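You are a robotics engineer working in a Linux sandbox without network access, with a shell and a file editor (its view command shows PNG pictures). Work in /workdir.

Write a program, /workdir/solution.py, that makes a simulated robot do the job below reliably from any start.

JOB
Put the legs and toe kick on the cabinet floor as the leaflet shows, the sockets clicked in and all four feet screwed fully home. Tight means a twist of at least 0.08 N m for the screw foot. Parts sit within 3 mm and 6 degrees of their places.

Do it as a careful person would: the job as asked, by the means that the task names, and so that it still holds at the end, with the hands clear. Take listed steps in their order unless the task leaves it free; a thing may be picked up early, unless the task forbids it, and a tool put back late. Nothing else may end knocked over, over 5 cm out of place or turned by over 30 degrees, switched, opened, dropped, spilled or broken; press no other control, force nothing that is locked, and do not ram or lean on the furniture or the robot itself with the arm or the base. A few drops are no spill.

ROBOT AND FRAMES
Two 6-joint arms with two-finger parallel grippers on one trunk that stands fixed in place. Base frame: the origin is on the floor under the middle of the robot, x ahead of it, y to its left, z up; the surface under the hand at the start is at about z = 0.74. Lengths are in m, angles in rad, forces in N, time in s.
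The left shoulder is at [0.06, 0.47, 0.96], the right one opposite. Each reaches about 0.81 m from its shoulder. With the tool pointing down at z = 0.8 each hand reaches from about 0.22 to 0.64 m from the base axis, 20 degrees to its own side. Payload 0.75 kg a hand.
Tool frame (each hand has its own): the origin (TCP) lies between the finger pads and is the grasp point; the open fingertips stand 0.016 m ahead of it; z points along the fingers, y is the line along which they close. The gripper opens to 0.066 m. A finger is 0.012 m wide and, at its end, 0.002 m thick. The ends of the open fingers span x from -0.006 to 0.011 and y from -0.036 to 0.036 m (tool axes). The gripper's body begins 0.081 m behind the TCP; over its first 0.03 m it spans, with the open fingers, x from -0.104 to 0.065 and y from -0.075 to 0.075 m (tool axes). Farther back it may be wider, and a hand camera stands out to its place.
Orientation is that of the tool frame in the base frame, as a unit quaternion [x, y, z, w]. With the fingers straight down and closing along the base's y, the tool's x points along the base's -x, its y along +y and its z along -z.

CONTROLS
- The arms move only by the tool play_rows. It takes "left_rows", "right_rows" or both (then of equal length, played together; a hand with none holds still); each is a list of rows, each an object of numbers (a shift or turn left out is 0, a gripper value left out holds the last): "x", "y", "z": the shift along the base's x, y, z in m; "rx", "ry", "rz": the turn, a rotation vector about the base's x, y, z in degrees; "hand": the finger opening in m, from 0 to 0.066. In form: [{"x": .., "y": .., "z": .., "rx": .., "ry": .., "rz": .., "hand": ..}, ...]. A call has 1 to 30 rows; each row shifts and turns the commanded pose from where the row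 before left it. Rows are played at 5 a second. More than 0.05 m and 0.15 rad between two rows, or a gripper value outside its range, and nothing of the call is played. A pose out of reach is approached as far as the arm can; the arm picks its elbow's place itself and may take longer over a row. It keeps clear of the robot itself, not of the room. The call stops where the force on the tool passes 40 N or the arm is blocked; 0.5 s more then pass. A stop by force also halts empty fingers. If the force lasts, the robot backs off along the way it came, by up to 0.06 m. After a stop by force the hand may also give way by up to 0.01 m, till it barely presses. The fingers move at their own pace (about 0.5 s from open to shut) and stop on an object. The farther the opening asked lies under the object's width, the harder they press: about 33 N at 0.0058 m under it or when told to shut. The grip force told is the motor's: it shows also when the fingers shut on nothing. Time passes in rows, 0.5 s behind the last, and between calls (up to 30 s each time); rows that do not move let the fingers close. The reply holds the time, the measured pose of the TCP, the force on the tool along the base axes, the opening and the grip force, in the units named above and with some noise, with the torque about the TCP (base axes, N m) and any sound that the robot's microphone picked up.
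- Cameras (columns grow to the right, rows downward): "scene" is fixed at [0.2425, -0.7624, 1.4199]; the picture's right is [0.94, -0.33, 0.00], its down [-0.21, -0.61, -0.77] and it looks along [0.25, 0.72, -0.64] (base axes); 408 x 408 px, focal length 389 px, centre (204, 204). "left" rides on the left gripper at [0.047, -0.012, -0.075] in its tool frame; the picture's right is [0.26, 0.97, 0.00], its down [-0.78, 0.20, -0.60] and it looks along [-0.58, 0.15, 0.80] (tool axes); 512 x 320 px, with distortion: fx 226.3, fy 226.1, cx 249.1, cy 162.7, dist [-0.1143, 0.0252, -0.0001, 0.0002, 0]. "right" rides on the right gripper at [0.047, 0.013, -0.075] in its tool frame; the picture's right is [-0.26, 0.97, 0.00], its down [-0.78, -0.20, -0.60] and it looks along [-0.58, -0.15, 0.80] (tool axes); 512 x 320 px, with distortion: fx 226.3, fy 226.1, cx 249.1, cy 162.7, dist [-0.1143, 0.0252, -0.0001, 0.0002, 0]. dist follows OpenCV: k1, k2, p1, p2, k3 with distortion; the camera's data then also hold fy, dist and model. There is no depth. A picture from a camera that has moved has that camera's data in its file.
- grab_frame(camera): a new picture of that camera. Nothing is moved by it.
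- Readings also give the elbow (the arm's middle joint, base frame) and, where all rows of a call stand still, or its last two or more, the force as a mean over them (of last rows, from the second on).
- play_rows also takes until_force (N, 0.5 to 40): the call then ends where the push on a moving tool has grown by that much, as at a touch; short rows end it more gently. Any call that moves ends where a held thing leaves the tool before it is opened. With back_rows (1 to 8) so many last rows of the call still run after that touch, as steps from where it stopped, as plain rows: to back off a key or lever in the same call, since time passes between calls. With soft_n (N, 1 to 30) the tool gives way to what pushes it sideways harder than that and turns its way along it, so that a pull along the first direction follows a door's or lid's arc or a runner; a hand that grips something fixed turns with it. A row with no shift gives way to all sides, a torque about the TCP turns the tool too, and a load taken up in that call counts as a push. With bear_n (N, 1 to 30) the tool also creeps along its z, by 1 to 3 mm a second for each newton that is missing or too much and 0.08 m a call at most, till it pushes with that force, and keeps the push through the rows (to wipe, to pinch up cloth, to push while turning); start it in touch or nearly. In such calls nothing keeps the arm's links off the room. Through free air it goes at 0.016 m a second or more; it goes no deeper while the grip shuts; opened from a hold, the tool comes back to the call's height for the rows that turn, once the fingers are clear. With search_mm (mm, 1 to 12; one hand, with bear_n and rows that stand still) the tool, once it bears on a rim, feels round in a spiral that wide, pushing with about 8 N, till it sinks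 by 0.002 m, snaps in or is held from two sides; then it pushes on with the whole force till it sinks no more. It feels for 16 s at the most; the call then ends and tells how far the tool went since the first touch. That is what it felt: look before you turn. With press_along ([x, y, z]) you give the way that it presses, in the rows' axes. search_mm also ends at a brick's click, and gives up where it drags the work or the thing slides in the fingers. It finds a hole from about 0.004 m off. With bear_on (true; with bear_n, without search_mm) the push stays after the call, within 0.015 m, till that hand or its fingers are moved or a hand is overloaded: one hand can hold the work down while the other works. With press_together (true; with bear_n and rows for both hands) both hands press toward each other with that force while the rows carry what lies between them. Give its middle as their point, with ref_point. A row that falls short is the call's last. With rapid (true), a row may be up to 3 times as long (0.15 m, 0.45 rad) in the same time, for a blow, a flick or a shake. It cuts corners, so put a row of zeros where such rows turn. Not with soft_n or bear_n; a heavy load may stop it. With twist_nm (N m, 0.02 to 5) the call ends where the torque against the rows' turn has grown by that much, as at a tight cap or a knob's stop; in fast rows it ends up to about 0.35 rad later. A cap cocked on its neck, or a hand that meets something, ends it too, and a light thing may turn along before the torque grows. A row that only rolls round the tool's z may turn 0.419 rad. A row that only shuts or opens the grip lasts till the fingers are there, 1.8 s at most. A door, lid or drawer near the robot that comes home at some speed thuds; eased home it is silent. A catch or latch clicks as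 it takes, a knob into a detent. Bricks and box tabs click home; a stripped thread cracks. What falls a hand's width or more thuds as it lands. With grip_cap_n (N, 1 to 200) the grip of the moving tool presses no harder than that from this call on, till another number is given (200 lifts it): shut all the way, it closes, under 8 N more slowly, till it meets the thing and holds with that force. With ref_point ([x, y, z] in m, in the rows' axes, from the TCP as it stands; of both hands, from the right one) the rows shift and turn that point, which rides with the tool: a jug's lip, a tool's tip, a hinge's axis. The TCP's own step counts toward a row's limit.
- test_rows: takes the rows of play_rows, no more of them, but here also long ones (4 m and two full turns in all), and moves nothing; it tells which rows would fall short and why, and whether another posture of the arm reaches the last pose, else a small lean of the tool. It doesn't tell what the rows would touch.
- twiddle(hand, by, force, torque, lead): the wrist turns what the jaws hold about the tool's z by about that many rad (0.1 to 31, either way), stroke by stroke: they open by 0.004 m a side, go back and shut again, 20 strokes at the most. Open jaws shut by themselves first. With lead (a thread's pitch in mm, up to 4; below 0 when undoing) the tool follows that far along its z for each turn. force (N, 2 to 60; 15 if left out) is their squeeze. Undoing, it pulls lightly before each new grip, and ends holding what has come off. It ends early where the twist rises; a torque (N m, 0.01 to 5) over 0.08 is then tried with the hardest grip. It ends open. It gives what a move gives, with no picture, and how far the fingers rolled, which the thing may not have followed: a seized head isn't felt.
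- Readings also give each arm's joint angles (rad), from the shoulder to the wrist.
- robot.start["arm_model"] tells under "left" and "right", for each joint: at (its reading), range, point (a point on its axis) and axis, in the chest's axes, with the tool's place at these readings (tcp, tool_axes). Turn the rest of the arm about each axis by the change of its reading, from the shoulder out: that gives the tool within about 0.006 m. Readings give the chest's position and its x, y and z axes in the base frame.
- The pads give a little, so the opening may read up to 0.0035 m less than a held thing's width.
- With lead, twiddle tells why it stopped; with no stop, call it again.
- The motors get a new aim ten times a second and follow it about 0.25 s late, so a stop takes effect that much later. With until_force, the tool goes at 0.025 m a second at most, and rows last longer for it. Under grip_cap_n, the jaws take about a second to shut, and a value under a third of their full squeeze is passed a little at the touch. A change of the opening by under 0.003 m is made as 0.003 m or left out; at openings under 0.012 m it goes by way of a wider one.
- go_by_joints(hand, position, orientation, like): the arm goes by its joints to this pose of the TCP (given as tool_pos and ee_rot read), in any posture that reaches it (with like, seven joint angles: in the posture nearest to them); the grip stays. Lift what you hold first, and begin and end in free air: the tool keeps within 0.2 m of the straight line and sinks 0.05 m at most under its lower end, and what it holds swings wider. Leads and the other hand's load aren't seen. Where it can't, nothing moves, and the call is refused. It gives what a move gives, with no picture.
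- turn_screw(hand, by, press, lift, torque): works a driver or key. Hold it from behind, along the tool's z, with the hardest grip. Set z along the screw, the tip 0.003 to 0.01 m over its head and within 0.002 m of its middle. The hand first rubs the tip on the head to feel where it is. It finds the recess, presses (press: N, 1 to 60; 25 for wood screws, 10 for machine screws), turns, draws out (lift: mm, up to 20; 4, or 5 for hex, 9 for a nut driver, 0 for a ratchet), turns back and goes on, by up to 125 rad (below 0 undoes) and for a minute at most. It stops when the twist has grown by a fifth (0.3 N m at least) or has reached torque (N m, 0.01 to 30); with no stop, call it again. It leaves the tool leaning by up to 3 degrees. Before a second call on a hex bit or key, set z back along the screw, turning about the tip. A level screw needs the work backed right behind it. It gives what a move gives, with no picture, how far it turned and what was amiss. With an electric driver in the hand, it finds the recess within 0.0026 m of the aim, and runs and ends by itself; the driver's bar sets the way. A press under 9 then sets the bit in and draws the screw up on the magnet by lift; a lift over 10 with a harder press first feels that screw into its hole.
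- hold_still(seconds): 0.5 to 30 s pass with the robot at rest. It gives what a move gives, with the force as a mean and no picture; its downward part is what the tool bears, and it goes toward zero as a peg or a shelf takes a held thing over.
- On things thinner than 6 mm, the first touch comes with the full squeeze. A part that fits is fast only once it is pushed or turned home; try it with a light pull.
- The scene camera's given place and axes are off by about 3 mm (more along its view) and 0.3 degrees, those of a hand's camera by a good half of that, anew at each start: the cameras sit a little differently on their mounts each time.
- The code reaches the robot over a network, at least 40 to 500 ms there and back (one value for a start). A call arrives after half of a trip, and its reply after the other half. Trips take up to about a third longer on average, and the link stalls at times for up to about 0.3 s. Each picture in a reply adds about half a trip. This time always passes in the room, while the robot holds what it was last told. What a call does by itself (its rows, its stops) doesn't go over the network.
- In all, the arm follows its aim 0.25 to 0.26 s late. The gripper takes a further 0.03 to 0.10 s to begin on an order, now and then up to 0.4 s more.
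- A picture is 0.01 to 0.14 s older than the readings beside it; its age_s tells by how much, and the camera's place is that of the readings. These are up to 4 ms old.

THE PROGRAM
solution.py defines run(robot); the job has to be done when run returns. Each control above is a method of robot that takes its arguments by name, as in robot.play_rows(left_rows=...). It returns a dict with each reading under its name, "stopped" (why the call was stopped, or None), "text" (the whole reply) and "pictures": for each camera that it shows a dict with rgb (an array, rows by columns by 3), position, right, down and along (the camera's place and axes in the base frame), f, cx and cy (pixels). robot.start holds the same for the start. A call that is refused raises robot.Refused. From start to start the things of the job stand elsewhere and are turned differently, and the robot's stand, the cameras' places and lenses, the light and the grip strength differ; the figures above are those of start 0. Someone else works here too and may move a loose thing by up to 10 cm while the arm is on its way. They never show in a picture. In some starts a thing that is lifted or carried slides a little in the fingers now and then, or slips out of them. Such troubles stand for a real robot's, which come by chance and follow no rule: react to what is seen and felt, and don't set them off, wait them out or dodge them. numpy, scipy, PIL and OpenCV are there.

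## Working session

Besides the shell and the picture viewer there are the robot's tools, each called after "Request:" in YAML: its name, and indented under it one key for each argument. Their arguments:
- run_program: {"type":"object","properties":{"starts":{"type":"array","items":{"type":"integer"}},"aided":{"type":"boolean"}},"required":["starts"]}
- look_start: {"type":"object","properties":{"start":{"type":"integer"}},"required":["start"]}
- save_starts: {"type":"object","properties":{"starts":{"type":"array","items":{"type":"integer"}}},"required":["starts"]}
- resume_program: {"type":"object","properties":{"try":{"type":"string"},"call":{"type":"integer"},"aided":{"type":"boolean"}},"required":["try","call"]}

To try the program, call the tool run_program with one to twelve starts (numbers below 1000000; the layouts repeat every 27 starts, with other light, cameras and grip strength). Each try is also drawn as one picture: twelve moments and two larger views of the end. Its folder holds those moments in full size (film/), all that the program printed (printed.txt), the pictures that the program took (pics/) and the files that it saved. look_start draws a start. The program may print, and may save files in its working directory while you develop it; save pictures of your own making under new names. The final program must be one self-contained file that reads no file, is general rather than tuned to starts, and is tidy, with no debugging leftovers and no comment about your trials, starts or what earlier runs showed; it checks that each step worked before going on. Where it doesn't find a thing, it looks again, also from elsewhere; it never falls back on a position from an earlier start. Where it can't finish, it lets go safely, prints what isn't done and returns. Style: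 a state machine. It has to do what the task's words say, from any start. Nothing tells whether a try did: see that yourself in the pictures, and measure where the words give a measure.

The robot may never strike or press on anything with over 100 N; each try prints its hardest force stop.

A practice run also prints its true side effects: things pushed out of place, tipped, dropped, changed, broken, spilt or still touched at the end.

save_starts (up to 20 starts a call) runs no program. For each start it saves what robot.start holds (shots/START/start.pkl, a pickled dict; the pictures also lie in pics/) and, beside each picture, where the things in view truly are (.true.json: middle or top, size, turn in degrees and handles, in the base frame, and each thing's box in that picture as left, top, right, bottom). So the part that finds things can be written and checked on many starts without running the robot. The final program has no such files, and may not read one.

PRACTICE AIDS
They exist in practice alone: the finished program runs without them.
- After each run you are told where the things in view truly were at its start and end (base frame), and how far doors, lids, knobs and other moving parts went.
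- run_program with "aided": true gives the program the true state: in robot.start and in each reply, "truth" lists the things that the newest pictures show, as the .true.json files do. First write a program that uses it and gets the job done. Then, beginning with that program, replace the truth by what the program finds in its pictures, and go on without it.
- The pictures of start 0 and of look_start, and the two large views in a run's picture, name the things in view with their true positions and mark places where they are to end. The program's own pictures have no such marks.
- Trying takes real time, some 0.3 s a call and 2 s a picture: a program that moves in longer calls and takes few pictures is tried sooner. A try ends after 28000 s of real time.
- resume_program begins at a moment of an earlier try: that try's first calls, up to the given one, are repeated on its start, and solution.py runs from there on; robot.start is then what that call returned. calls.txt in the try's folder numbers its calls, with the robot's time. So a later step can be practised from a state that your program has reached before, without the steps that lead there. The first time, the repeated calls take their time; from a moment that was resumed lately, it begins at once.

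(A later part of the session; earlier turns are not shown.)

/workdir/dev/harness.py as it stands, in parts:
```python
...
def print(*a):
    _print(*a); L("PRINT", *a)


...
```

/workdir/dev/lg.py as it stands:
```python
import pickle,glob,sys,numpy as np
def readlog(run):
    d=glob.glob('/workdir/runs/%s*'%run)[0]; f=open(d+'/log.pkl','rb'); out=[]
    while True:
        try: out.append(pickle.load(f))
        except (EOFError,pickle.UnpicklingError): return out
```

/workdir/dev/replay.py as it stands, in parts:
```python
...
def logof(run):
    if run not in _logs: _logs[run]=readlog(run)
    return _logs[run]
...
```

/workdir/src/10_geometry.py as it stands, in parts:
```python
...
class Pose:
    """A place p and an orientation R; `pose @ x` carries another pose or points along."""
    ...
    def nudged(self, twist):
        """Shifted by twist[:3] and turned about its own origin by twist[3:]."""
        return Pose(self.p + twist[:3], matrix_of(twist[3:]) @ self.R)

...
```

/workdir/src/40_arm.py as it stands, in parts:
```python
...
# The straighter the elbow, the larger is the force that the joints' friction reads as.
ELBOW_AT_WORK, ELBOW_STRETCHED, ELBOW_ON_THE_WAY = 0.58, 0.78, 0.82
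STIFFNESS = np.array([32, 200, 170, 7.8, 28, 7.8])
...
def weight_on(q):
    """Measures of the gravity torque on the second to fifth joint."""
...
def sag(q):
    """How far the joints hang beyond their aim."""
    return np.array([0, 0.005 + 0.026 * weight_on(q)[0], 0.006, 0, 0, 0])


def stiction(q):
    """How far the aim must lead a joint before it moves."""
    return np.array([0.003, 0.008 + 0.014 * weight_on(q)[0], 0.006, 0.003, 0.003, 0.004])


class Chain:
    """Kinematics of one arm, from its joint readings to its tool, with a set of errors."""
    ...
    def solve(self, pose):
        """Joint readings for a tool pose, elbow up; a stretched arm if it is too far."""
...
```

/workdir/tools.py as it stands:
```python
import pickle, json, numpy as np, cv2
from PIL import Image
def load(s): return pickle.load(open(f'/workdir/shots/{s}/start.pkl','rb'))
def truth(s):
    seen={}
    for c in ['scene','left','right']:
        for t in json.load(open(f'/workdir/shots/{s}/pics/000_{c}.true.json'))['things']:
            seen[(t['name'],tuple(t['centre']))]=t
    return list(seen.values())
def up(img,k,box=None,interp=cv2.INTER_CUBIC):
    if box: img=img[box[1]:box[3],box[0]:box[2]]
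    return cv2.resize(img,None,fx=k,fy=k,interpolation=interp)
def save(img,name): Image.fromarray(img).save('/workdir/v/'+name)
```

```bash
cd /workdir; cat src/50_vision.py src/55_finders.py
```

```text
# ---------------------------------------------------------------- seeing

MAT_SPOTS = lattice(np.arange(0.27, 0.75, 0.012), np.arange(-0.56, 0.56, 0.012), [TABLE])
FREE_TWISTS = np.eye(6)
LEVEL_TWISTS = FREE_TWISTS[[0, 1, 5]]


def ramp(value, low, high):
    return np.clip((value - low) / (high - low), 0, 1)


def sample(image, pixels):
    """Values of an image between its pixels; NaN outside of it."""
    where = np.clip(pixels, -9, 9999).astype(np.float32).reshape(-1, 1, 2)
    parts = [cv2.remap(image, where[i:i + 30000], None, cv2.INTER_LINEAR, borderValue=(np.nan,) * 4)
             for i in range(0, len(where), 30000)]
    return np.concatenate(parts or [np.zeros(0)]).reshape(pixels.shape[:-1] + image.shape[2:])


class View:
    """A hand camera's picture, its colours taken relative to those of the table's mat."""

    def __init__(self, arm, picture):
        self.arm = arm
        self.q = arm.ideal.solve(camera_pose(picture) @ arm.mount.inverse)
        self.focal = np.array([picture["f"], picture["fy"]])
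        self.centre = np.array([picture["cx"], picture["cy"]]) - 0.5
        self.distortion = picture["dist"][:2]
        self.colour = cv2.GaussianBlur(picture["rgb"].astype(np.float32), (0, 0), 0.7)
        self.update()
        self.fingers = np.zeros(self.colour.shape[:2], np.uint8)
        for piece in fingers(arm.opening):
            self.paint(self.fingers, self.tool @ piece.skin)
        self.colour /= self.mat_colour()

    def update(self):
        self.tool = self.arm.chain.pose(self.q)
        self.pose = self.tool @ self.arm.camera_on(self.arm.chain)

    def mat_colour(self):
        """The mat is the least red of the bright things on the table; its hue is steady for a camera."""
        spots = sample(self.hiding(self.colour), self.pixels(MAT_SPOTS)) + 0.01
        spots = spots[~np.isnan(spots[:, 0])]
        if self.arm.mat is None:
            spots = spots[spots[:, 1] > 0.35 * np.percentile(spots[:, 1], 85)]
            redness = spots[:, 0] / spots[:, 1]
            self.arm.mat = np.median(spots[redness < np.percentile(redness, 8) + 0.05], 0)
        spots = spots / self.arm.mat
        spots = spots[(abs(spots / spots[:, 1:2] - 1).max(1) < 0.04) & (spots[:, 1] > 0.6)]
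        return self.arm.mat * (np.median(spots, 0) if len(spots) > 15 else 1)

    def bent(self, flat):
        square = (flat ** 2).sum(-1, keepdims=True)
        return flat * (1 + self.distortion[0] * square + self.distortion[1] * square ** 2) * self.focal + self.centre

    def flat(self, points):
        local = self.pose.inverse @ points
        return local[..., :2] / np.maximum(local[..., 2:], 1e-3)

    def pixels(self, points):
        return self.bent(self.flat(points))

    def paint(self, mask, points):
        """Fill in the convex hull of some points."""
        points = points[(points - self.pose.p) @ self.pose.R[:, 2] > 0.004]
        if len(points) > 2:
            hull = cv2.convexHull(self.flat(points).astype(np.float32))[:, 0]
            rim = np.linspace(hull, np.roll(hull, -1, 0), 12, axis=1).reshape(-1, 2)
            cv2.fillPoly(mask, [np.clip(self.bent(rim), -5000, 5000).round().astype(np.int32)], 1)

    def cover(self, thing):
        """Count a thing in the hand as one of the fingers."""
        for piece in thing.shape.pieces:
            self.paint(self.fingers, thing.pose @ piece.skin)

    def hiding(self, image, things=()):
        """The image with NaN where the fingers or these things are."""
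        mask = self.fingers.copy()
        for thing in things:
            for piece in thing.shape.pieces:
                self.paint(mask, thing.pose @ piece.skin)
        image = image.astype(np.float32)
        image[cv2.dilate(mask, np.ones((7, 7), np.uint8)) > 0] = np.nan
        return image


def find_edges(view, image, points, normals, reach):
    """Search across predicted edge points for the steepest outward fall of an image.

    Returns the offsets in pixels, how sure each one is (0 to 1, NaN if hidden) and pixels per metre.
    """
    pixels = view.pixels(points)
    direction = (view.pixels(points + 1e-4 * normals) - pixels) / 1e-4
    offsets = np.arange(-reach - 1, reach + 1.1, 0.5)
    profile = sample(image, pixels[:, None] + offsets[:, None] * unit(direction)[:, None])
    fall, offsets = profile[:, :-2] - profile[:, 2:], offsets[1:-1]
    if fall.ndim == 3:
        fall = length(fall)
    hidden = np.isnan(fall[:, len(offsets) // 2])
    peaks = (fall[:, 1:-1] >= fall[:, :-2]) & (fall[:, 1:-1] > fall[:, 2:])
    merit = np.where(peaks, fall[:, 1:-1], 0) * np.exp(-0.5 * (offsets[1:-1] / reach) ** 2)
    rows, best = np.arange(len(points)), merit.argmax(1)
    before, peak, after = (np.nan_to_num(fall[rows, best + i]) for i in range(3))
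    found = offsets[best + 1] + np.clip(0.25 * (before - after) / np.minimum(before - 2 * peak + after, -1e-9), -1, 1)
    sure = ramp(peak, 0.015, 0.06) * peaks[rows, best]
    return found, np.where(hidden, np.nan, sure), np.maximum(length(direction), 1)


class Fit:
    """Moves a shape along some twists until its outline lies on the edges in the pictures.

    pose is the result, information its inverse covariance from the pictures alone, count the
    number of outline points that were found and share their part of all that were in sight.
    """

    def __init__(self, shape, pose, views, images, twists, spread, reaches):
        self.pose, moved, prior = pose, np.zeros(len(twists)), np.diag(1 / np.square(spread))
        for reach in reaches:
            slopes, offsets, sure = self.measure(shape, views, images, reach)
            slopes, weights, step = slopes @ twists.T, sure, 0 * moved
            for width in max(reach / 4, 0.4) * np.array([3, 2, 1, 1]):
                weights = sure / (width ** 2 + (offsets - slopes @ step) ** 2)
                self.information = slopes.T @ (slopes * weights[:, None])
                step = np.linalg.solve(self.information + prior, slopes.T @ (weights * offsets) - prior @ moved)
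            self.pose, moved = self.pose.nudged(step @ twists), moved + step
        self.count = sure[abs(offsets - slopes @ step) < 1].sum()
        self.share = self.count / max(len(sure), 1)

    def measure(self, shape, views, images, reach):
        found = []
        for view, image in zip(views, images):
            points, normals = shape.outline(self.pose.inverse @ view.pose.p)
            points, normals = self.pose @ points, normals @ self.pose.R.T
            blur = max(shape.ribs * view.focal[0] / length(self.pose @ (shape.height * UP) - view.pose.p), 1)
            offsets, sure, scale = find_edges(view, image, points, normals, round(reach * blur ** 0.7))
            slopes = np.c_[normals, np.cross(points - self.pose.p, normals)] * scale[:, None]
            found.append(np.c_[slopes / blur, offsets / blur, sure][~np.isnan(sure)])
        found = np.vstack(found)
        return found[:, :6], found[:, 6], found[:, 7]


def mean_seen(values, least=1):
    """Mean over the first axis of the values that are not NaN; NaN if there are too few."""
    seen = (~np.isnan(values)).sum(0)
    return np.where(seen >= least, np.nansum(values, 0) / np.maximum(seen, 1), np.nan)


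def woodiness(colour):
    return ramp(colour[..., 0], 1.5, 1.8) * ramp(colour[..., 0] / (colour[..., 2] + 0.01), 1.15, 1.3)


def matness(colour):
    green = colour[..., 1:2] + 0.01
    return ramp(-abs(colour / green - 1).max(-1), -0.1, -0.05) * ramp(green[..., 0], 0.4, 0.55)


def spot_table(views):
    """A box for the table, whose edges are those of its mat."""
    xs, ys = np.arange(0.15, 0.6, 0.003), np.arange(-0.7, 0.7, 0.003)
    spots = lattice(xs, ys, [TABLE])
    mat = mean_seen(np.array([sample(v.hiding(matness(v.colour)), v.pixels(spots)) for v in views])).reshape(len(xs), -1)
    rows = mean_seen(mat.T[abs(ys) < 0.5]) > 0.3
    columns = mean_seen(mat[rows]) > 0.6
    if not columns.any():
        raise Trouble("the table is not seen")
    return Box([xs[rows].min(), ys[columns].min(), 0], [1, ys[columns].max(), 2])


def spot_floor(views):
    """Rough pose of the floor, by matching its shape to the wood seen from above."""
    cell = 0.004
    xs, ys = np.arange(0.1, 0.8, cell), np.arange(-0.5, 0.5, cell)
    spots = lattice(xs, ys, [TABLE + FLOOR_THICKNESS])
    wood = mean_seen(np.array([sample(v.hiding(woodiness(v.colour)), v.pixels(spots)) for v in views]))
    wood = np.nan_to_num(2 * wood - 1).reshape(len(xs), len(ys)).astype(np.float32)
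    near = lattice(*[np.arange(-54, 55) * cell] * 2, [0])
    best = (-np.inf, None)
    for yaw in np.radians(np.arange(0, 360, 3)):
        local = near @ rot_z(yaw)
        beyond = (abs(local) - FLOOR_HALF)[:, :2].max(1)
        pattern = np.select([length(local[:, None] - HOLES).min(1) < HOLE_RADIUS, beyond < -0.02, beyond < 0, beyond < 0.02],
                            [-1, 0.3, 1, -1]).reshape(109, 109)
        score = cv2.filter2D(wood, -1, pattern.astype(np.float32), borderType=cv2.BORDER_CONSTANT)
        if score.max() > best[0]:
            best = (score.max(), upright(*spots[score.argmax(), :2], yaw=yaw))
    return best[1]


def fit_floor(view, guess, others=(), spread=(0.01, 0.01, 0.01, 0.03, 0.03, 0.03), reaches=(12, 8, 5, 3, 2, 2)):
    """The floor's pose as it appears to one camera, which also takes up that arm's errors."""
    image = view.hiding(np.minimum(view.colour[..., 0], 3), others)
    return Fit(FLOOR, guess, [view], [image], FREE_TWISTS, spread, reaches)


def calibrate(arms, sightings, floor):
    """Give the arms the errors that best explain (view, floor fit) pairs; returns the floor's pose."""
    jitter = np.diag(np.repeat([0.0003, 0.0012], 3) ** 2)
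    records = [(view, view.pose.inverse @ fit.pose,
                np.linalg.cholesky(np.linalg.inv(4 * np.linalg.inv(fit.information) + jitter)).T) for view, fit in sightings]

    def unpack(values):
        errors = values[3:].reshape(len(arms), -1) * ERROR_SPREAD
        return floor.nudged(0.01 * values[:3] @ LEVEL_TWISTS), {a: Chain(a.side, e) for a, e in zip(arms, errors)}

    def misfit(values):
        pose, chains = unpack(values)
        misses = [weight @ pose.way_to(chains[v.arm].pose(v.q) @ v.arm.camera_on(chains[v.arm]) @ seen)
                  for v, seen, weight in records]
        return np.r_[values[3:], np.concatenate([miss / (1 + miss @ miss / 50) ** 0.25 for miss in misses])]

    start = np.concatenate([np.zeros(3)] + [arm.chain.errors / ERROR_SPREAD for arm in arms])
    floor, chains = unpack(least_squares(misfit, start, ftol=1e-4, max_nfev=8).x)
    for arm in arms:
        arm.chain = chains[arm]
    return floor


def likeness(shape, colour):
    """How much each pixel looks like that shape's material, from 0 to 1."""
    green = colour[..., 1] + 0.01
    red, blue = colour[..., 0] / green, colour[..., 2] / green
    if shape is KICK:
        return ramp(red, 1.16, 1.24) * ramp(-blue, -0.95, -0.89) * ramp(-green, -1.5, -1.3)
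    if shape is FOOT:
        return ramp(blue, 1.025, 1.075) * ramp(green, 0.55, 0.7) * ramp(-green, -1.75, -1.5)
    return ramp(-green, -0.68, -0.52)


def contrast(shape, colour):
    """An image that falls where the shape's outline is crossed outward."""
    if shape is KICK:
        return colour * [1, 1, 1.5]
    if shape is FOOT:
        return 4 * (colour @ [-0.25, -0.45, 1]) / np.sqrt(np.maximum(colour[..., 1], 0.3))
    return -colour.mean(-1)


def part_scores(shape, views, others, spots):
    """For each spot, how well the pictures show the part standing there."""
    inside = np.vstack([piece.middle + circle(8) * (piece.radius - 0.003) + z * UP for piece in shape.pieces
                        if piece.radius > 0.015 for z in np.array([-1, 1]) * (piece.half - 0.002)])
    widest = max(shape.pieces, key=lambda piece: piece.radius)
    levels = widest.middle + np.linspace(-0.8, 0.8, 3)[:, None] * widest.half * UP
    images = [view.hiding(likeness(shape, view.colour), others) for view in views]
    middle = mean_seen(np.array([sample(image, view.pixels(spots + widest.middle)) for view, image in zip(views, images)]))
    likely, scores, weights = spots[middle > 0.4], [], []
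    for view, image in zip(views, images):
        aside = unit(np.cross(UP, likely - view.pose.p))[:, None] * (widest.radius + 0.005)
        outside = np.concatenate([levels + aside, levels - aside], 1)
        within, beyond = (sample(image, view.pixels(likely[:, None] + probes)).T for probes in (inside, outside))
        scores.append(mean_seen(within, len(inside) * 0.6) ** 2 - 0.7 * mean_seen(beyond, 2))
        weights.append(1 / length(likely - view.pose.p) ** 2)
    result = np.zeros(len(spots))
    weights = np.where(np.isnan(scores), 0, weights)
    result[middle > 0.4] = np.nansum(weights * scores, 0) / (weights.sum(0) + 1)
    return result


def fit_part(shape, guess, views, others=(), spread=(0.005, 0.005, 0.001), reaches=(5, 3, 2)):
    images = [view.hiding(contrast(shape, view.colour), others) for view in views]
    return Fit(shape, guess, views, images, FREE_TWISTS[:3], spread, reaches)


def spot_parts(shape, views, others, spots, count, least=0.45):
    """Up to count parts of one kind that stand at any of these spots."""
    scores, found = part_scores(shape, views, others, spots), []
    while len(found) < count and scores.max() > least:
        best = spots[scores.argmax()]
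        fit = fit_part(shape, Pose(best), views, others)
        if fit.share > 0.38:
            found.append(Thing(shape, fit.pose))
        scores[length(spots - best) < 0.035] = 0
    return found


def fit_kick(guess, views, others=(), twists=LEVEL_TWISTS, spread=(0.01, 0.01, 0.05), reaches=(8, 5, 3, 2, 2)):
    images = [view.hiding(contrast(KICK, view.colour), others) for view in views]
    return Fit(KICK, guess, views, images, twists, spread, reaches)


def fit_held_kick(views, tool, guess, others):
    """The carried toe kick, which may have swung between the pads."""
    fits = [fit_kick(tool @ Pose([0, 0, 0], rot_y(swing)) @ tool.inverse @ guess, views, others, FREE_TWISTS,
                     (0.004, 0.004, 0.004, 0.03, 0.03, 0.02)) for swing in (0, 0.08, -0.08, 0.16, -0.16)]
    return max(fits, key=lambda fit: fit.count)


def spot_kick(views, others=()):
    """Rough pose of the standing toe kick: a thin brown wall, with white rings on one side."""
    cell = 0.004
    xs, ys = np.arange(0.2, 0.8, cell), np.arange(-0.62, 0.62, cell)
    spots = lattice(xs, ys, [TABLE])
    brown = []
    for view in views:
        image = view.hiding(likeness(KICK, view.colour), others)
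        brown.append(np.min([sample(image, view.pixels(spots + z * UP)) for z in (0.03, 0.078)], 0))
    brown = np.nan_to_num(mean_seen(np.array(brown)) ** 2).reshape(len(xs), len(ys)).astype(np.float32)
    near = lattice(*[np.arange(-45, 46) * cell] * 2, [0])
    best = (-np.inf, None)
    for yaw in np.radians(np.arange(0, 180, 2)):
        beyond = (abs(near @ rot_z(yaw)) - KICK.pieces[0].half)[:, :2].max(1)
        pattern = np.select([beyond < 0, beyond < 0.016], [1, -0.2]).reshape(91, 91) / (beyond < 0).sum()
        score = cv2.filter2D(brown, -1, pattern.astype(np.float32), borderType=cv2.BORDER_CONSTANT)
        if score.max() > best[0]:
            best = (score.max(), upright(*spots[score.argmax()], yaw=yaw))
    rims = np.vstack([[x, RING_OFFSET, RING_HIGH] + 0.0195 * circle(16) for x in HOLES[:2, 0]])

    def whiteness(pose):
        colours = np.vstack([sample(view.hiding(view.colour, others), view.pixels(pose @ rims)) for view in views])
        return np.nansum(ramp(colours[:, 2], 1.2, 1.6))

    fits = [fit_kick(best[1] @ Pose([0, 0, 0], rot_z(turn)), views, others) for turn in (0, np.pi)]
    fit = max(fits, key=lambda fit: whiteness(fit.pose))
    return fit.pose if fit.share > 0.5 and whiteness(fit.pose) > 10 else None


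def fit_carried(view, carried):
    """Where a part sits between the pads, in the tool frame; it may have slid or turned there."""
    x, y, z = view.tool.R.T
    image = view.hiding(contrast(carried.shape, view.colour))
    best = None
    for slide, turn in product((0, 0.006, 0.012, -0.006), (0, 0.15, -0.15, 0.3, -0.3)):
        guess = view.tool @ Pose([0, 0, slide], rot_y(turn)) @ carried.pose
        twists = np.array([[*axis, 0, 0, 0] for axis in (x, y, z)]
                          + [[*np.cross(axis, guess.p - view.tool.p), *axis] for axis in (x, y)])
        fit = Fit(carried.shape, guess, [view], [image], twists, (0.002, 0.001, 0.002, 0.01, 0.03), (10, 6, 4, 2, 2))
        if best is None or fit.share > best.share + 0.05:
            best = fit
        if best.share > 0.75:
            break
    return view.tool.inverse @ best.pose if best.share > 0.35 else None
```

```bash
cd /workdir; cat dev/replay.py dev/s.sh dev/track.py dev/pics.py dev/ed.py; ls runs | tr '\n' ' '; ls exp dev
```

```text
"""helpers: job,view = at(RUN, call) rebuilds the scene of the last checkpoint before a call and the view taken at that call"""
import sys,glob,pickle,os,numpy as np,cv2
sys.path[:0]=['/workdir/dev','/workdir']
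from lg import readlog
from tools import *
np.set_printoptions(precision=1,suppress=True,linewidth=190)
exec(compile(''.join(open(f).read()+'\n' for f in sorted(glob.glob('/workdir/src/*.py'))),'src','exec'))
_h=open('/workdir/dev/harness.py').read()
exec(_h[_h.index('_SH = '):_h.index('_LOG =')]); exec(_h[_h.index('def _P('):_h.index('def _traced')])
_logs={}
def logof(run):
    if run not in _logs: _logs[run]=readlog(run)
    return _logs[run]
def startof(run):
    s=dict(logof(run)[0][3])
    if len(s.get('pictures',{}))<3: s['pictures']=load(int(glob.glob('/workdir/runs/%s*'%run)[0].split('start')[-1]))['pictures']
    return s
def at(run,call):
    d=glob.glob('/workdir/runs/%s*'%run)[0]; n0,ck=[c for c in pickle.load(open(d+'/ck.pkl','rb')) if c[0]<call][-1]
    class R: start=startof(run)
    job=Job(R); restore(job,ck); view=None
    for name,n,k,r in logof(run)[1:]:
        if n<=n0 or n>call: continue
        if name=='grab_frame':
            if k['camera']!='scene':
                view=View(job.arms[k['camera']=='right'],r['pictures'][k['camera']]); view.truth=r.get('truth'); view.n=n
        else:
            job.arms['right_rows' in k or k.get('hand')=='right'].note(r)
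    return job,view
def draw(v,items,g=.6,k=2,im=None):
    im=(255*np.clip(v.colour/2.6,0,1)**g).astype(np.uint8) if im is None else im; im=up(im,k)
    for sh,po in items:
        P,N=sh.outline(po.inverse@v.pose.p)
        for u in v.pixels(po@P):
            if abs(u).max()<2000: cv2.circle(im,tuple(np.round(((u+.5)*k-.5)*4).astype(int).tolist()),4,(255,0,0),-1,cv2.LINE_AA,2)
    return im
def grid(ims,n,k=1):
    ims=list(ims)
    while len(ims)%n: ims.append(ims[0]*0)
    im=np.vstack([np.hstack(ims[i:i+n]) for i in range(0,len(ims),n)]); save(cv2.resize(im,None,fx=k,fy=k,interpolation=cv2.INTER_AREA) if k!=1 else im,'a.png')
fmt=_fmt
#!/bin/bash
# short log
grep "STEP\|PRINT\|^> \|stopped\|END\|REFUSED\|Error" /workdir/runs/$1*/log.txt | cut -c1-${2:-150}
"""track.py RUN name from to: true pose of a thing by call"""
import sys; sys.path[:0]=['/workdir/dev','/workdir']
from lg import *
import numpy as np
last=None
for name,n,k,r in readlog(sys.argv[1]):
    if int(sys.argv[3])<=n<=int(sys.argv[4]) and r.get('truth'):
        c=[(t['centre'],t['yaw'],t.get('tilt'),t['size']) for t in r['truth'] if sys.argv[2] in t['name']]
        d=[x for x in c if last is None or x not in last]
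        if d: print(n,*d)
        last=c
"""pics.py RUN n1,n2,... [zoom]: pictures of those calls, with truth lines"""
import sys; sys.path[:0]=['/workdir/dev','/workdir']
from lg import *
from tools import *
L={n:(name,k,r) for name,n,k,r in readlog(sys.argv[1])}; ims=[]
for n in map(int,sys.argv[2].split(',')):
    while L[n][0]!='grab_frame': n-=1
    name,k,r=L[n]; im=r['pictures'][k['camera']]['rgb']; im=(255*(im/255.)**.7).astype(np.uint8); cv2.putText(im,'%d %s'%(n,k['camera']),(4,14),0,.5,(255,255,0),1); ims.append(im)
    if len(sys.argv)>3:
        for t in r.get('truth',[]):
            if any(w in t['name'] for w in sys.argv[3].split(',')): print(n,t['name'],t['centre'],t['yaw'],t.get('tilt'),t['size'])
c=min(3,len(ims)) if len(ims)!=4 else 2
while len(ims)%c: ims.append(ims[0]*0)
im=np.vstack([np.hstack(ims[i:i+c]) for i in range(0,len(ims),c)])
save(up(im,1.5) if c<3 else im,'a.png')
def sub(f,a,b,n=1):
    import glob
    fs=[f] if str(f).startswith('/') else [g for g in sorted(glob.glob('/workdir/src/*.py')) if a in open(g).read()]
    assert len(fs)==1,('files',fs,a)
    f=fs[0]; s=open(f).read(); assert s.count(a)>=1,(f,a)
    assert n!=1 or s.count(a)==1,('ambiguous',f,a)
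    open(f,'w').write(s.replace(a,b))
003_start2 004_start0 005_start0 005_start7 005_start9 006_start0 007_start0 008_start0 009_start0 010_start0 011_start0 012_start0 013_start0 014_start0 015_start0 016_start0 017_start0 018_start7 019_start0 020_start0 020_start1 020_start2 020_start3 020_start4 020_start5 020_start6 020_start7 020_start8 021_start1 022_start1 023_start1 024_start1 025_start1 026_start1 027_start1 027_start2 028_start1 029_start1 030_start1 031_start1 032_start1 033_start0 033_start2 033_start3 033_start5 033_start6 033_start7 034_start10 034_start17 034_start4 035_start15 035_start26 035_start4 036_start10 036_start4 dev:
ed.py
edges.json
harness.py
joints.py
lg.py
pics.py
replay.py
s.sh
track.py

exp:
a1.py
a2.py
a3.py
a4.py
a5.py
a6.py
a7.py
a8.py
a9.py
b1.py
b2.py
b3.py
base0.py
c1.py
c2.py
c3.py
c4.py
cal.pkl
cam.py
e1.py
e10.py
e11.py
e12.py
e13.py
e14.py
e2.py
e3.py
e4.py
e5.py
e6.py
e7.py
e8.py
e9.py
f1.py
ff.py
kick_only.py
kin.py
m1.py
masks.pkl
s1.py
surveys.pkl
th.pkl
views.py
```

```bash
cd /workdir; cat dev/joints.py dev/lg.py; dev/s.sh 036_start4 | head -70
```

```text
import sys; sys.path[:0]=['/workdir/dev','/workdir']
from lg import *
from off import *
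JQ=lambda r,a:np.array(r[a+'_joint angles'])[[0,1,3,4,5,6]]*[-1,1,1,-1,1,-1] if a=='left' else np.array(r[a+'_joint angles'])[[0,1,3,4,5,6]]
def table(run,start_aim=None):
    L=readlog(run); out=[]
    class R: start=L[0][3]
    ideal={'left':Chain(1),'right':Chain(-1)}; cmd={}
    P=lambda r,a:Pose(r[a+'_tool_pos'],Rotation.from_quat(r[a+'_ee_rot']).as_matrix())
    if L[0][1]:
        ck=pickle.load(open(glob.glob('/workdir/runs/%s*'%run)[0]+'/ck.pkl','rb'))[0][1]
        cmd={a:ideal[a].pose(e['aim']) for a,e in zip(('left','right'),ck['arms'])}
    q={a:ideal[a].solve(P(L[0][3],a)) for a in ideal}
    for name,n,k,r in L[1:]:
        if name=='go_by_joints': a=k['hand']; cmd[a]=Pose(k['position'],Rotation.from_quat(k['orientation']).as_matrix())
        elif name=='play_rows':
            a='left' if 'left_rows' in k else 'right'; a0=ideal[a].solve(cmd[a])
            for w in k[a+'_rows']: cmd[a]=cmd[a].nudged(np.r_[w['x'],w['y'],w['z'],np.radians([w['rx'],w['ry'],w['rz']])])
            q1=JQ(r,a)
            out.append(dict(n=n,a=a,q0=q[a],q=q1,a0=a0,aim=ideal[a].solve(cmd[a]),stop=bool(r['stopped']),rows=len(k[a+'_rows']),F=r[a+'_contact_force'],o=r[a+'_opening']))
            if r['stopped']: cmd[a]=P(r,a)
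        else: continue
        q[a]=JQ(r,a)
    return out
if __name__=='__main__':
    lo,hi=map(int,sys.argv[2:4])
    for e in table(sys.argv[1]):
        if lo<=e['n']<=hi: print(e['n'],e['rows'],'daim',(e['aim']-e['a0'])*1e3,'dq',(e['q']-e['q0'])*1e3,'off',(e['aim']+sag(e['q'])-e['q'])*1e3,'st1 %.0f'%(stiction(e['q'])[1]*1e3),'STOP'*e['stop'])
import pickle,glob,sys,numpy as np
def readlog(run):
    d=glob.glob('/workdir/runs/%s*'%run)[0]; f=open(d+'/log.pkl','rb'); out=[]
    while True:
        try: out.append(pickle.load(f))
        except (EOFError,pickle.UnpicklingError): return out
STEP CALIBRATE call 0 t0 cpu0
> take_stock [16] #46
STEP KICK call 76 t252 cpu9
> pick_kick R <[-45.   0.  70.] y-169.1 l37.2> <[-45.   0.  70.] y180.0 l20.0> #76
      #88 t300 r 7  p [660.5 -88.6 808.1] F [-25.  -15.    0.8] M [ 25. -30.  -5.] o51.0 stopped in row 1 (right hand): the force on the tool passed i
PRINT KICK: the right hand did not get to its grasp
STEP RECOVER call 90 t304 cpu14
#93 t310 r 27  p [653.1 -87.5 805.1] F [-17.2 -10.9   2.8] M [ 17. -27.  -5.] o66.0 stopped in row 15 (right hand): the force on the tool passed its l
> take_stock #94
STEP SOCKETS call 123 t408 cpu16
> pick L socket@<[342.  224.  739.6] y0.0 l0.0> <[342.  224.  779.6] y135.0 l0.0> #123
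> insert L 2 #130
STEP SOCKETS call 145 t449 cpu16
> pick L socket@<[620.5 174.5 739.6] y0.0 l0.0> <[620.5 174.5 779.6] y150.0 l15.0> #145
> set_down L <[330. -50. 798.] y120.0 l15.0> <[330. -50. 758.] y0.0 l0.0> #155
STEP SOCKETS call 165 t496 cpu17
> pick R socket@<[330. -50. 758.] y0.0 l0.0> <[330. -50. 798.] y-120.0 l0.0> #165
> insert R 0 #174
STEP SOCKETS call 189 t542 cpu17
> lead_floor L 2 <[-110.   80.   48.] y135.0 l0.0> [37] #189
  #198 t570 l 30  p [338.7 124.3 784.1] F [ 6.  -3.1  4.4] M [-31. -13. -23.] o39.8 stopped in row 30 (left hand): the force on the tool passed its li
STEP SOCKETS call 202 t575 cpu18
> pick L socket@<[369.  319.4 739.9] y0.0 l0.0> <[369.  319.4 779.9] y150.0 l0.0> #202
> set_down L <[340. -10. 798.] y120.0 l0.0> <[340. -10. 758.] y0.0 l0.0> #208
STEP SOCKETS call 217 t606 cpu19
> pick R socket@<[340. -10. 758.] y0.0 l0.0> <[340. -10. 798.] y-120.0 l0.0> #217
> insert R 1 #227
STEP SOCKETS call 243 t657 cpu19
> lead_floor L 2 <[-110.   80.   48.] y150.0 l0.0> [19] #243
STEP SOCKETS call 255 t688 cpu20
> pick L socket@<[588.1 418.3 740.2] y0.0 l0.0> <[588.1 418.3 780.2] y180.0 l0.0> #255
> set_down L <[300. -20. 798.] y120.0 l0.0> <[300. -20. 758.] y0.0 l0.0> #262
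STEP SOCKETS call 271 t723 cpu21
> pick R socket@<[300. -20. 758.] y0.0 l0.0> <[300. -20. 798.] y-120.0 l0.0> #271
> insert R 3 #281
STEP LEGS call 296 t775 cpu21
> pick L leg@<[472.3 176.3 739.9] y0.0 l0.0> <[472.3 176.3 809.9] y120.0 l0.0> #296
> insert L 2 #304
STEP LEGS call 321 t826 cpu22
> pick R leg@<[ 343.4 -249.9  738.4] y0.0 l0.0> <[ 343.4 -249.9  808.4] y-150.0 l0.0> #321
> insert R 1 #328
STEP LEGS call 344 t870 cpu22
> pick L leg@<[485.2 240.1 740. ] y0.0 l0.0> <[485.2 240.1 810. ] y150.0 l0.0> #344
> insert L 0 #351
STEP LEGS call 368 t917 cpu23
> pick R leg@<[ 690.2 -357.2  738.1] y0.0 l0.0> <[ 690.2 -357.2  808.1] y-165.0 l15.0> #368
      #378 t959 r 7  p [ 691.1 -355.1  801.9] F [-8.3 -0.4  0.5] M [  2. -16.  -2.] o66.0 stopped in row 7 (right hand): the force on the tool passed 
> set_down R <[390. -90. 828.] y-135.0 l15.0> <[390. -90. 758.] y0.0 l0.0> #381
STEP LEGS call 390 t990 cpu23
> pick R leg@<[390. -90. 758.] y0.0 l0.0> <[390. -90. 828.] y-135.0 l0.0> #390
> insert R 3 #397
PRINT LEGS: the leg does not go in
STEP RECOVER call 485 t1133 cpu25
END call 485 t1133 cpu25
```

```bash
cd /workdir; cat > dev/jm.py <<'EOF'
"""joint model fits: per run and arm, free-air ends of long moves"""
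import sys; sys.path[:0]=['/workdir/dev','/workdir']
exec(open('/workdir/dev/replay.py').read())
def records(run):
    L=logof(run); ideal={'left':Chain(1),'right':Chain(-1)}; cmd={}; out=[]
    P=lambda r,a:Pose(r[a+'_tool_pos'],Rotation.from_quat(r[a+'_ee_rot']).as_matrix())
    for name,n,k,r in L[1:]:
        if name=='go_by_joints': a=k['hand']; cmd[a]=Pose(k['position'],Rotation.from_quat(k['orientation']).as_matrix())
        elif name=='play_rows':
            a='left' if 'left_rows' in k else 'right'
            if cmd.get(a) is None: continue
            aims=[ideal[a].solve(cmd[a])]
            for w in k[a+'_rows']:
                cmd[a]=cmd[a].nudged(np.r_[w['x'],w['y'],w['z'],np.radians([w['rx'],w['ry'],w['rz']])]); aims.append(ideal[a].solve(cmd[a]))
            if r['stopped'] or 'bear_n' in k: cmd[a]=None; continue
            out.append(dict(n=n,a=a,aims=np.array(aims),q=ideal[a].solve(P(r,a)),z=r[a+'_tool_pos'][2],o=r[a+'_opening'],F=r[a+'_contact_force']))
    return out
if __name__=='__main__':
  np.set_printoptions(precision=1,suppress=True)
  for run in sys.argv[1:]:
    R=records(run)
    for a in ('left','right'):
        line=run+' '+a[0]
        for j in (1,2):
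            X=[];Y=[]
            for e in R:
                if e['a']!=a or e['z']<0.86 or len(e['aims'])<6: continue
                A=e['aims'][:,j]; d=A[-1]-A
                far=np.nonzero(abs(d)>0.07)[0]
                if not len(far): continue
                i=far[-1]; s=np.sign(d[i])
                if (s*d[i:]).min()<-0.004: continue
                w=weight_on(e['q'])[j-1]
                w0=(0.6,0.35)[j-1]
                X.append([1,w-w0,-s,-s*(w-w0)]); Y.append(e['q'][j]-A[-1])
            if len(Y)<8: continue
            X=np.array(X);Y=np.array(Y); c=np.linalg.lstsq(X,Y,rcond=None)[0]
            line+=' | j%d n%3d sag %5.1f %+6.1f st %5.1f %+6.1f rms %.1f'%(j,len(Y),*(c*1e3),np.std(Y-X@c)*1e3)
        print(line)
EOF
python dev/jm.py 020_start0 020_start1 020_start2 020_start3 020_start4 020_start5 020_start6 020_start7 020_start8 033_start0 033_start2 033_start3 033_start5 033_start6 033_start7 034_start10 034_start17 035_start15 035_start26 036_start4
```

```text
Traceback (most recent call last):
  File "/workdir/dev/jm.py", line 21, in <module>
    R=records(run)
  File "/workdir/dev/jm.py", line 5, in records
    L=logof(run); ideal={'left':Chain(1),'right':Chain(-1)}; cmd={}; out=[]
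  File "<string>", line 12, in logof
  File "/workdir/dev/lg.py", line 3, in readlog
    d=glob.glob('/workdir/runs/%s*'%run)[0]; f=open(d+'/log.pkl','rb'); out=[]
                                               ~~~~^^^^^^^^^^^^^^^^^^^
FileNotFoundError: [Errno 2] No such file or directory: '/workdir/runs/020_start0/log.pkl'
```

```bash
cd /workdir; ls runs/*/log.pkl | tr '\n' ' '; df -h /workdir | tail -1; python dev/jm.py 033_start0 033_start2 033_start3 033_start5 033_start6 033_start7 034_start10 034_start17 035_start15 035_start26 036_start4
```

```text
runs/004_start0/log.pkl runs/005_start0/log.pkl runs/005_start7/log.pkl runs/005_start9/log.pkl runs/006_start0/log.pkl runs/007_start0/log.pkl runs/008_start0/log.pkl runs/009_start0/log.pkl runs/010_start0/log.pkl runs/011_start0/log.pkl runs/012_start0/log.pkl runs/013_start0/log.pkl runs/014_start0/log.pkl runs/015_start0/log.pkl runs/016_start0/log.pkl runs/017_start0/log.pkl runs/018_start7/log.pkl runs/019_start0/log.pkl runs/021_start1/log.pkl runs/022_start1/log.pkl runs/023_start1/log.pkl runs/028_start1/log.pkl runs/029_start1/log.pkl runs/030_start1/log.pkl runs/031_start1/log.pkl runs/032_start1/log.pkl runs/033_start0/log.pkl runs/033_start2/log.pkl runs/033_start3/log.pkl runs/033_start5/log.pkl runs/033_start6/log.pkl runs/033_start7/log.pkl runs/034_start10/log.pkl runs/034_start17/log.pkl runs/034_start4/log.pkl runs/035_start15/log.pkl runs/035_start26/log.pkl runs/035_start4/log.pkl runs/036_start10/log.pkl runs/036_start4/log.pkl /dev/vda        252G  3.3G   78G   5% /
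033_start0 l | j1 n 44 sag  19.9  +27.4 st  18.0   +9.0 rms 3.2 | j2 n 40 sag   4.3  +46.4 st   4.6  +11.3 rms 3.8
033_start0 r | j1 n 46 sag  20.6  +31.2 st  16.1  +12.0 rms 3.0 | j2 n 37 sag   4.2  -22.7 st   5.9  -12.7 rms 4.2
033_start2 l | j1 n 52 sag  20.3  +29.6 st  15.6  +16.9 rms 2.9 | j2 n 42 sag   8.0  -48.7 st  10.9 -112.4 rms 3.8
033_start2 r | j1 n 51 sag  19.7  +27.2 st  16.4  +17.3 rms 3.4 | j2 n 46 sag   3.0  +79.2 st   3.6 +114.8 rms 4.6
033_start3 l | j1 n 57 sag  20.7  +42.6 st  19.2   +8.3 rms 4.8 | j2 n 50 sag   5.7  -46.7 st   7.7  -68.4 rms 7.3
033_start3 r | j1 n 57 sag  18.8  +24.9 st  18.4  +12.7 rms 2.3 | j2 n 54 sag   8.0   +7.6 st   9.8  -46.9 rms 3.6
033_start5 l | j1 n 45 sag  19.6  +30.1 st  18.0  +18.5 rms 5.5 | j2 n 37 sag   5.4  +68.1 st   8.5  -10.1 rms 6.1
033_start5 r | j1 n 44 sag  21.4   -4.8 st  11.7  +25.5 rms 8.4 | j2 n 41 sag  -1.4 +287.8 st  -0.3 +162.3 rms 6.1
033_start6 l | j1 n 34 sag  18.3  +30.6 st  18.9  +12.1 rms 2.9 | j2 n 30 sag  -3.4 +339.5 st  -1.2 +194.2 rms 4.8
033_start6 r | j1 n 32 sag  20.8  +40.1 st  16.7   +6.5 rms 3.0 | j2 n 31 sag   4.2  +21.4 st   4.4  +42.9 rms 3.5
033_start7 l | j1 n 62 sag  19.2  +31.9 st  16.5  +12.7 rms 2.4 | j2 n 54 sag   7.2  -25.2 st   5.7  -15.6 rms 3.2
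033_start7 r | j1 n 58 sag  20.6  +26.7 st  15.7  +13.3 rms 2.8 | j2 n 51 sag   3.6  +72.8 st   6.0   +5.1 rms 4.0
034_start10 l | j1 n 18 sag  19.7  +15.7 st  16.0  +31.4 rms 2.9 | j2 n 16 sag  16.2 -104.2 st  10.6  -97.5 rms 5.9
034_start10 r | j1 n 16 sag  21.8   +6.3 st  12.3  +21.6 rms 3.5 | j2 n 12 sag  -6.7 +366.9 st  -0.3  +92.9 rms 5.0
034_start17 l | j1 n 16 sag  23.4  +19.4 st  13.0  +24.0 rms 3.0 | j2 n 13 sag  -3.3  +96.6 st  -0.5  +95.0 rms 2.9
034_start17 r | j1 n 19 sag  18.5  +42.6 st  18.3   +9.8 rms 2.4 | j2 n 15 sag   1.4 +175.5 st   0.9 +179.6 rms 3.8
035_start15 l | j1 n 16 sag  24.5   +9.9 st  12.1  +30.2 rms 1.7 | j2 n 13 sag   9.2 -110.5 st   9.1  -68.5 rms 3.5
035_start15 r | j1 n 15 sag  20.5  +31.7 st  17.6  +13.6 rms 2.9 | j2 n 13 sag   0.7 +179.8 st   5.5  +53.8 rms 4.1
035_start26 l | j1 n 15 sag  18.6  +36.0 st  16.7  +11.3 rms 2.4 | j2 n 12 sag  -9.9 +474.3 st -11.3 +466.4 rms 2.2
035_start26 r | j1 n 14 sag  18.6  +27.5 st  14.7  +10.5 rms 2.1 | j2 n 15 sag   6.0  -20.5 st   4.8  +61.1 rms 2.0
036_start4 l | j1 n 23 sag  21.6  +24.3 st  15.6  +16.2 rms 2.7 | j2 n 21 sag  -9.8 +385.3 st  -7.3 +282.5 rms 4.6
036_start4 r | j1 n 33 sag  22.2  +44.6 st  18.6   -2.9 rms 5.6 | j2 n 29 sag  -0.1  +60.6 st   3.8  -14.6 rms 7.5
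```

```bash
cd /workdir; cat > /tmp/t1.py <<'EOF'
import sys; sys.path[:0]=['/workdir/dev']
from jm import *
R=records(sys.argv[1]); lo,hi=int(sys.argv[2]),int(sys.argv[3]); last={}
np.set_printoptions(precision=0,suppress=True)
for e in R:
    if lo<=e['n']<=hi and e['a'] in last:
        f=lambda v:' '.join('%5.0f'%x for x in v*1e3)
        print(e['n'],e['a'][0],'%2d'%(len(e['aims'])-1),'daim',f((e['aims'][-1]-e['aims'][0])[[0,1,2,4]]),'| dq',f((e['q']-last[e['a']])[[0,1,2,4]]),'| e',f((e['q']-e['aims'][-1])[[0,1,2,4]]),'| sag1 %.0f st1 %.0f q2 %.2f z %.1f'%(sag(e['q'])[1]*1e3,stiction(e['q'])[1]*1e3,e['q'][2],e['z']*1e3),'F',e['F'])
    last[e['a']]=e['q']
EOF
python /tmp/t1.py 036_start4 390 440
```

```text
(no output)
```

```bash
cd /workdir; cat plansim.py; cp -r src /workdir/src_bak1
```

```text
import glob,sys,time
from tools import *
np.set_printoptions(precision=3,suppress=True,linewidth=190)
exec(compile(''.join(open(f).read() for f in sorted(glob.glob('/workdir/src/*.py'))),'src','exec'))
class Sim(Job):
    def __init__(s,n):
        class R: start=load(n); Refused=KeyError
        super().__init__(R); s.log=[]; sc=s.scene
        T=truth(n)
        if n%27==20: T=T+[dict(name='cabinet leg',centre=[.45,.5,0],yaw=0)]
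        for t in T:
            p=upright(*t['centre'][:2],yaw=np.radians(t['yaw']))
            if t['name']=='cabinet floor': sc.floor=Thing(FLOOR,p)
            elif t['name']=='toe kick': sc.kick=Thing(KICK,p@Pose([0,-.026,0]))
            else: sc.loose.append(Thing({'cabinet leg':LEG,'leg socket':SOCKET,'screw foot':FOOT}[t['name']],Pose(p.p)))
        f=sc.floor.pose; sc.rack=Thing(Shape("rack", [Box([0, -0.16, 0], [0.09, 0.16, 0.03])]), upright((f@FLOOR.skin)[:,0].max() + 0.002, f.p[1]))
        s.state=State.SOCKETS; e=json.load(open('/workdir/dev/edges.json'))[str(n%27)]-.003; sc.table=Box([e,-.62,0],[1,.52,2])
        for a in s.arms: a.follow=(lambda a:lambda path,**k:setattr(a,'q',path[-1]))(a)
    def go(s,a,p): a.q=a.chain.solve(p)
    def pick(s,a,t,tool):
        s.use(a); s.travel(a,backed(tool)); s.scene.loose.remove(t); a.carried=Thing(t.shape,tool.inverse@t.pose); s.go(a,tool.shifted(.02*UP)); s.log.append(a.name[0].upper()+t.shape.name[0]+('%d'%round(np.degrees(np.pi-tool.lean)) if tool.lean<3 else ''))
    def set_down(s,a,tool,place):
        s.travel(a,tool.shifted(.02*UP)); s.scene.loose.append(Thing(a.carried.shape,place)); a.carried=None; s.go(a,backed(tool)); s.log[-1]+='>(%d,%d)'%tuple(np.round(place.p[:2]*100))
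    def insert(s,arm,hole):
        scene, part = s.scene, arm.carried.shape
        seat, depth = scene.seat(part, hole), SEAT_DEPTH[part]
        cost, tool = best_turn(arm, scene.floor.pose @ seat, arm.carried.pose.inverse, scene.things(but_hole=hole),depth + 0.02, scene.floor.pose.R @ unit(HOLES[hole]))
        assert cost<np.inf,s.log
        s.travel(arm, tool.shifted((depth + 0.018) * UP)); scene.placed.add((part,hole)); arm.carried=None; s.go(arm,backed(tool)); s.log[-1]+='.%d'%hole
    def screw(s,a,h): s.scene.tight.add(h)
    def lead_floor(s,a,h,g,way):
        s.use(a); s.travel(a,backed(s.scene.floor.pose@g)); s.scene.floor.pose=way[-1]; s.go(a,backed(way[-1]@g)); s.log.append('%sFLOOR(%d,%d,%d)'%(a.name[0].upper(),*np.round(way[-1].p[:2]*100),np.degrees(way[-1].yaw)))
    def pick_kick(s,a,g,held):
        s.use(a); t=s.scene.kick.pose@g; s.travel(a,backed(t)); s.scene.kick=None; a.carried=Thing(KICK,held.inverse); s.go(a,t.shifted(.03*UP))
        s.log.append('%sKICK[s%d t%d l%d %s]'%(a.name[0].upper(),g.p[0]*1e3,np.degrees(np.arcsin(held.R[0,2])),np.degrees(np.arcsin(g.R[1,2])),'camup' if t.R[2,0]>.05 else ''))
    def slide_kick(s,a,g,way):
        s.use(a); s.travel(a,backed(s.scene.kick.pose@g)); s.scene.kick.pose=way[-1]; s.go(a,backed(way[-1]@g)); s.log.append('%sKSLIDE[l%d]>(%d,%d)'%(a.name[0].upper(),np.degrees(np.arcsin(g.R[1,2])),*np.round(way[-1].p[:2]*100)))
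    def stand_kick(s,a,place):
        t=place@a.carried.pose.inverse; s.travel(a,t.shifted(.06*UP)); a.carried=None; s.scene.kick=Thing(KICK,place); s.go(a,backed(t)); s.log[-1]+='>(%d,%d,%d)'%(*np.round(place.p[:2]*100),np.degrees(place.yaw))
    def hang_kick(s,a):
        t=s.scene.floor.pose@KICK_SEAT@a.carried.pose.inverse; s.travel(a,t.shifted(.065*UP)); a.carried=None; s.scene.kick_hung=True; s.go(a,backed(t)); s.log[-1]+='HUNG'
    def on_recover(s): s.log.append('FAIL'); return State.DONE
if __name__=='__main__':
    for n in map(int,sys.argv[1:]):
        t0=time.time(); j=Sim(n); j.MOST_STEPS=45; j.run(); print(n,'%.0fs'%(time.time()-t0),' '.join(j.log) if 'FAIL' in j.log or len(sys.argv)<4 else '%d ops '%len(j.log)+' '.join(l for l in j.log if 'K' in l or 'FL' in l),flush=True)
```

```bash
cd /workdir; sed -i 's/^ELBOW_AT_WORK, ELBOW_STRETCHED, ELBOW_ON_THE_WAY = 0.58, 0.78, 0.82/ELBOW_AT_WORK, ELBOW_STRETCHED, ELBOW_ON_THE_WAY = 0.80, 0.78, 0.82/' src/40_arm.py
export OMP_NUM_THREADS=1 OPENBLAS_NUM_THREADS=1
(python plansim.py $(seq 0 2 26) > /tmp/p0.txt 2>&1 &) ; python plansim.py $(seq 1 2 25) > /tmp/p1.txt 2>&1; sleep 15; sort -n /tmp/p0.txt /tmp/p1.txt | cut -c1-260
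```

```text
0 6s 19 ops LKICK[s45 t-29 l-27 camup]>(55,33,59) LKICK[s0 t0 l0 ]HUNG
KICK: the toe kick cannot be brought into reach
LEGS: no leg can be reached
1 7s 21 ops RFLOOR(36,0,-90) LKICK[s-60 t50 l3 camup]>(49,33,-90) LKICK[s0 t0 l0 ]HUNG
2 6s 23 ops LFLOOR(38,0,-90) RKSLIDE[l3]>(64,-27) RKICK[s30 t-29 l4 camup]>(57,-36,-90) RKICK[s0 t0 l0 ]HUNG
3 6s 19 ops RFLOOR(36,0,-90) LKICK[s-60 t50 l3 camup]>(49,33,-90) LKICK[s0 t0 l0 ]HUNG
4 8s 22 ops LFLOOR(36,-4,-79) RKICK[s-25 t29 l-33 camup]>(55,-21,90) RKICK[s0 t0 l0 ]HUNG
5 6s 19 ops LFLOOR(36,0,-90) LKICK[s-60 t50 l3 camup]>(52,30,-90) LKICK[s0 t0 l0 ]HUNG
6 6s 21 ops LFLOOR(36,-1,-90) RKICK[s30 t-39 l3 camup]>(46,-33,-90) RKICK[s0 t0 l0 ]HUNG
7 8s 22 ops RFLOOR(36,-1,-90) RKICK[s30 t-39 l0 camup]>(48,-33,-90) RKICK[s0 t0 l0 ]HUNG
8 6s 21 ops RFLOOR(39,2,-95) LKICK[s45 t-20 l-29 ]>(55,30,90) LKICK[s0 t0 l0 ]HUNG
9 6s 19 ops LFLOOR(35,-5,-85) RKICK[s30 t-39 l3 camup]>(51,-39,-90) RKICK[s0 t0 l0 ]HUNG
10 5s 21 ops RFLOOR(38,0,-90) LKICK[s-60 t29 l20 camup]>(52,18,-90) LKICK[s0 t0 l0 ]HUNG
11 6s 20 ops LFLOOR(36,0,-90) RKICK[s30 t-39 l3 camup]>(54,-33,-59) RKICK[s0 t0 l0 ]HUNG
12 6s 21 ops RFLOOR(36,0,-90) RKICK[s60 t-39 l0 camup]>(58,-33,-90) RKICK[s0 t0 l0 ]HUNG
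13 8s 20 ops LFLOOR(35,5,-100) LKICK[s-30 t39 l3 camup]>(51,33,-135) LKICK[s0 t0 l0 ]HUNG
14 6s 20 ops RFLOOR(36,0,-90) RKICK[s60 t-50 l3 camup]>(52,-36,-90) RKICK[s0 t0 l0 ]HUNG
15 5s 19 ops RFLOOR(39,-2,-85) RKICK[s60 t-20 l22 ]>(55,-21,-90) RKICK[s0 t0 l0 ]HUNG
16 6s 20 ops LFLOOR(35,-6,-80) RKICK[s30 t-39 l3 camup]>(49,-36,-90) RKICK[s0 t0 l0 ]HUNG
17 6s 21 ops LFLOOR(38,0,-90) RKICK[s60 t-20 l37 camup]>(45,-33,-75) RKICK[s0 t0 l0 ]HUNG
18 6s 20 ops LFLOOR(36,-3,-85) LKICK[s0 t0 l24 ]>(55,21,-105) LKICK[s0 t0 l0 ]HUNG
19 7s 21 ops LFLOOR(36,-1,-90) RKICK[s60 t-29 l4 camup]>(34,-33,-90) RKICK[s0 t0 l0 ]HUNG
20 5s 19 ops LFLOOR(36,-1,-90) RKICK[s30 t-39 l3 camup]>(48,-33,-90) RKICK[s0 t0 l0 ]HUNG
21 5s 18 ops RKICK[s-45 t20 l-29 ]>(58,-33,90) RKICK[s0 t0 l0 ]HUNG
22 5s 19 ops RFLOOR(36,0,-90) RKICK[s30 t-39 l3 camup]>(52,-36,-90) RKICK[s0 t0 l0 ]HUNG
23 6s 21 ops RFLOOR(36,0,-90) LKICK[s-60 t50 l3 camup]>(58,33,-90) LKICK[s0 t0 l0 ]HUNG
24 2s Ls.0 Ls.2 Ls>(32,-2) Rs.1 LFLOOR(36,0,-90) Ls>(30,-3) Rs.3 Ll.2 Rl.3 Rl.1 FAIL
25 8s 22 ops LFLOOR(36,-4,-80) RKICK[s60 t-50 l3 camup]>(42,-36,-90) RKICK[s0 t0 l0 ]HUNG
26 3s Ls.0 Ls15>(32,-4) Rs.1 Ls15>(32,-4) Rs.3 LFLOOR(35,-5,-80) Ls45>(36,7) Ls.2 Ll.0 Ll.2 Rl.3 Rl15>(36,-7) Rl.1 FAIL
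```

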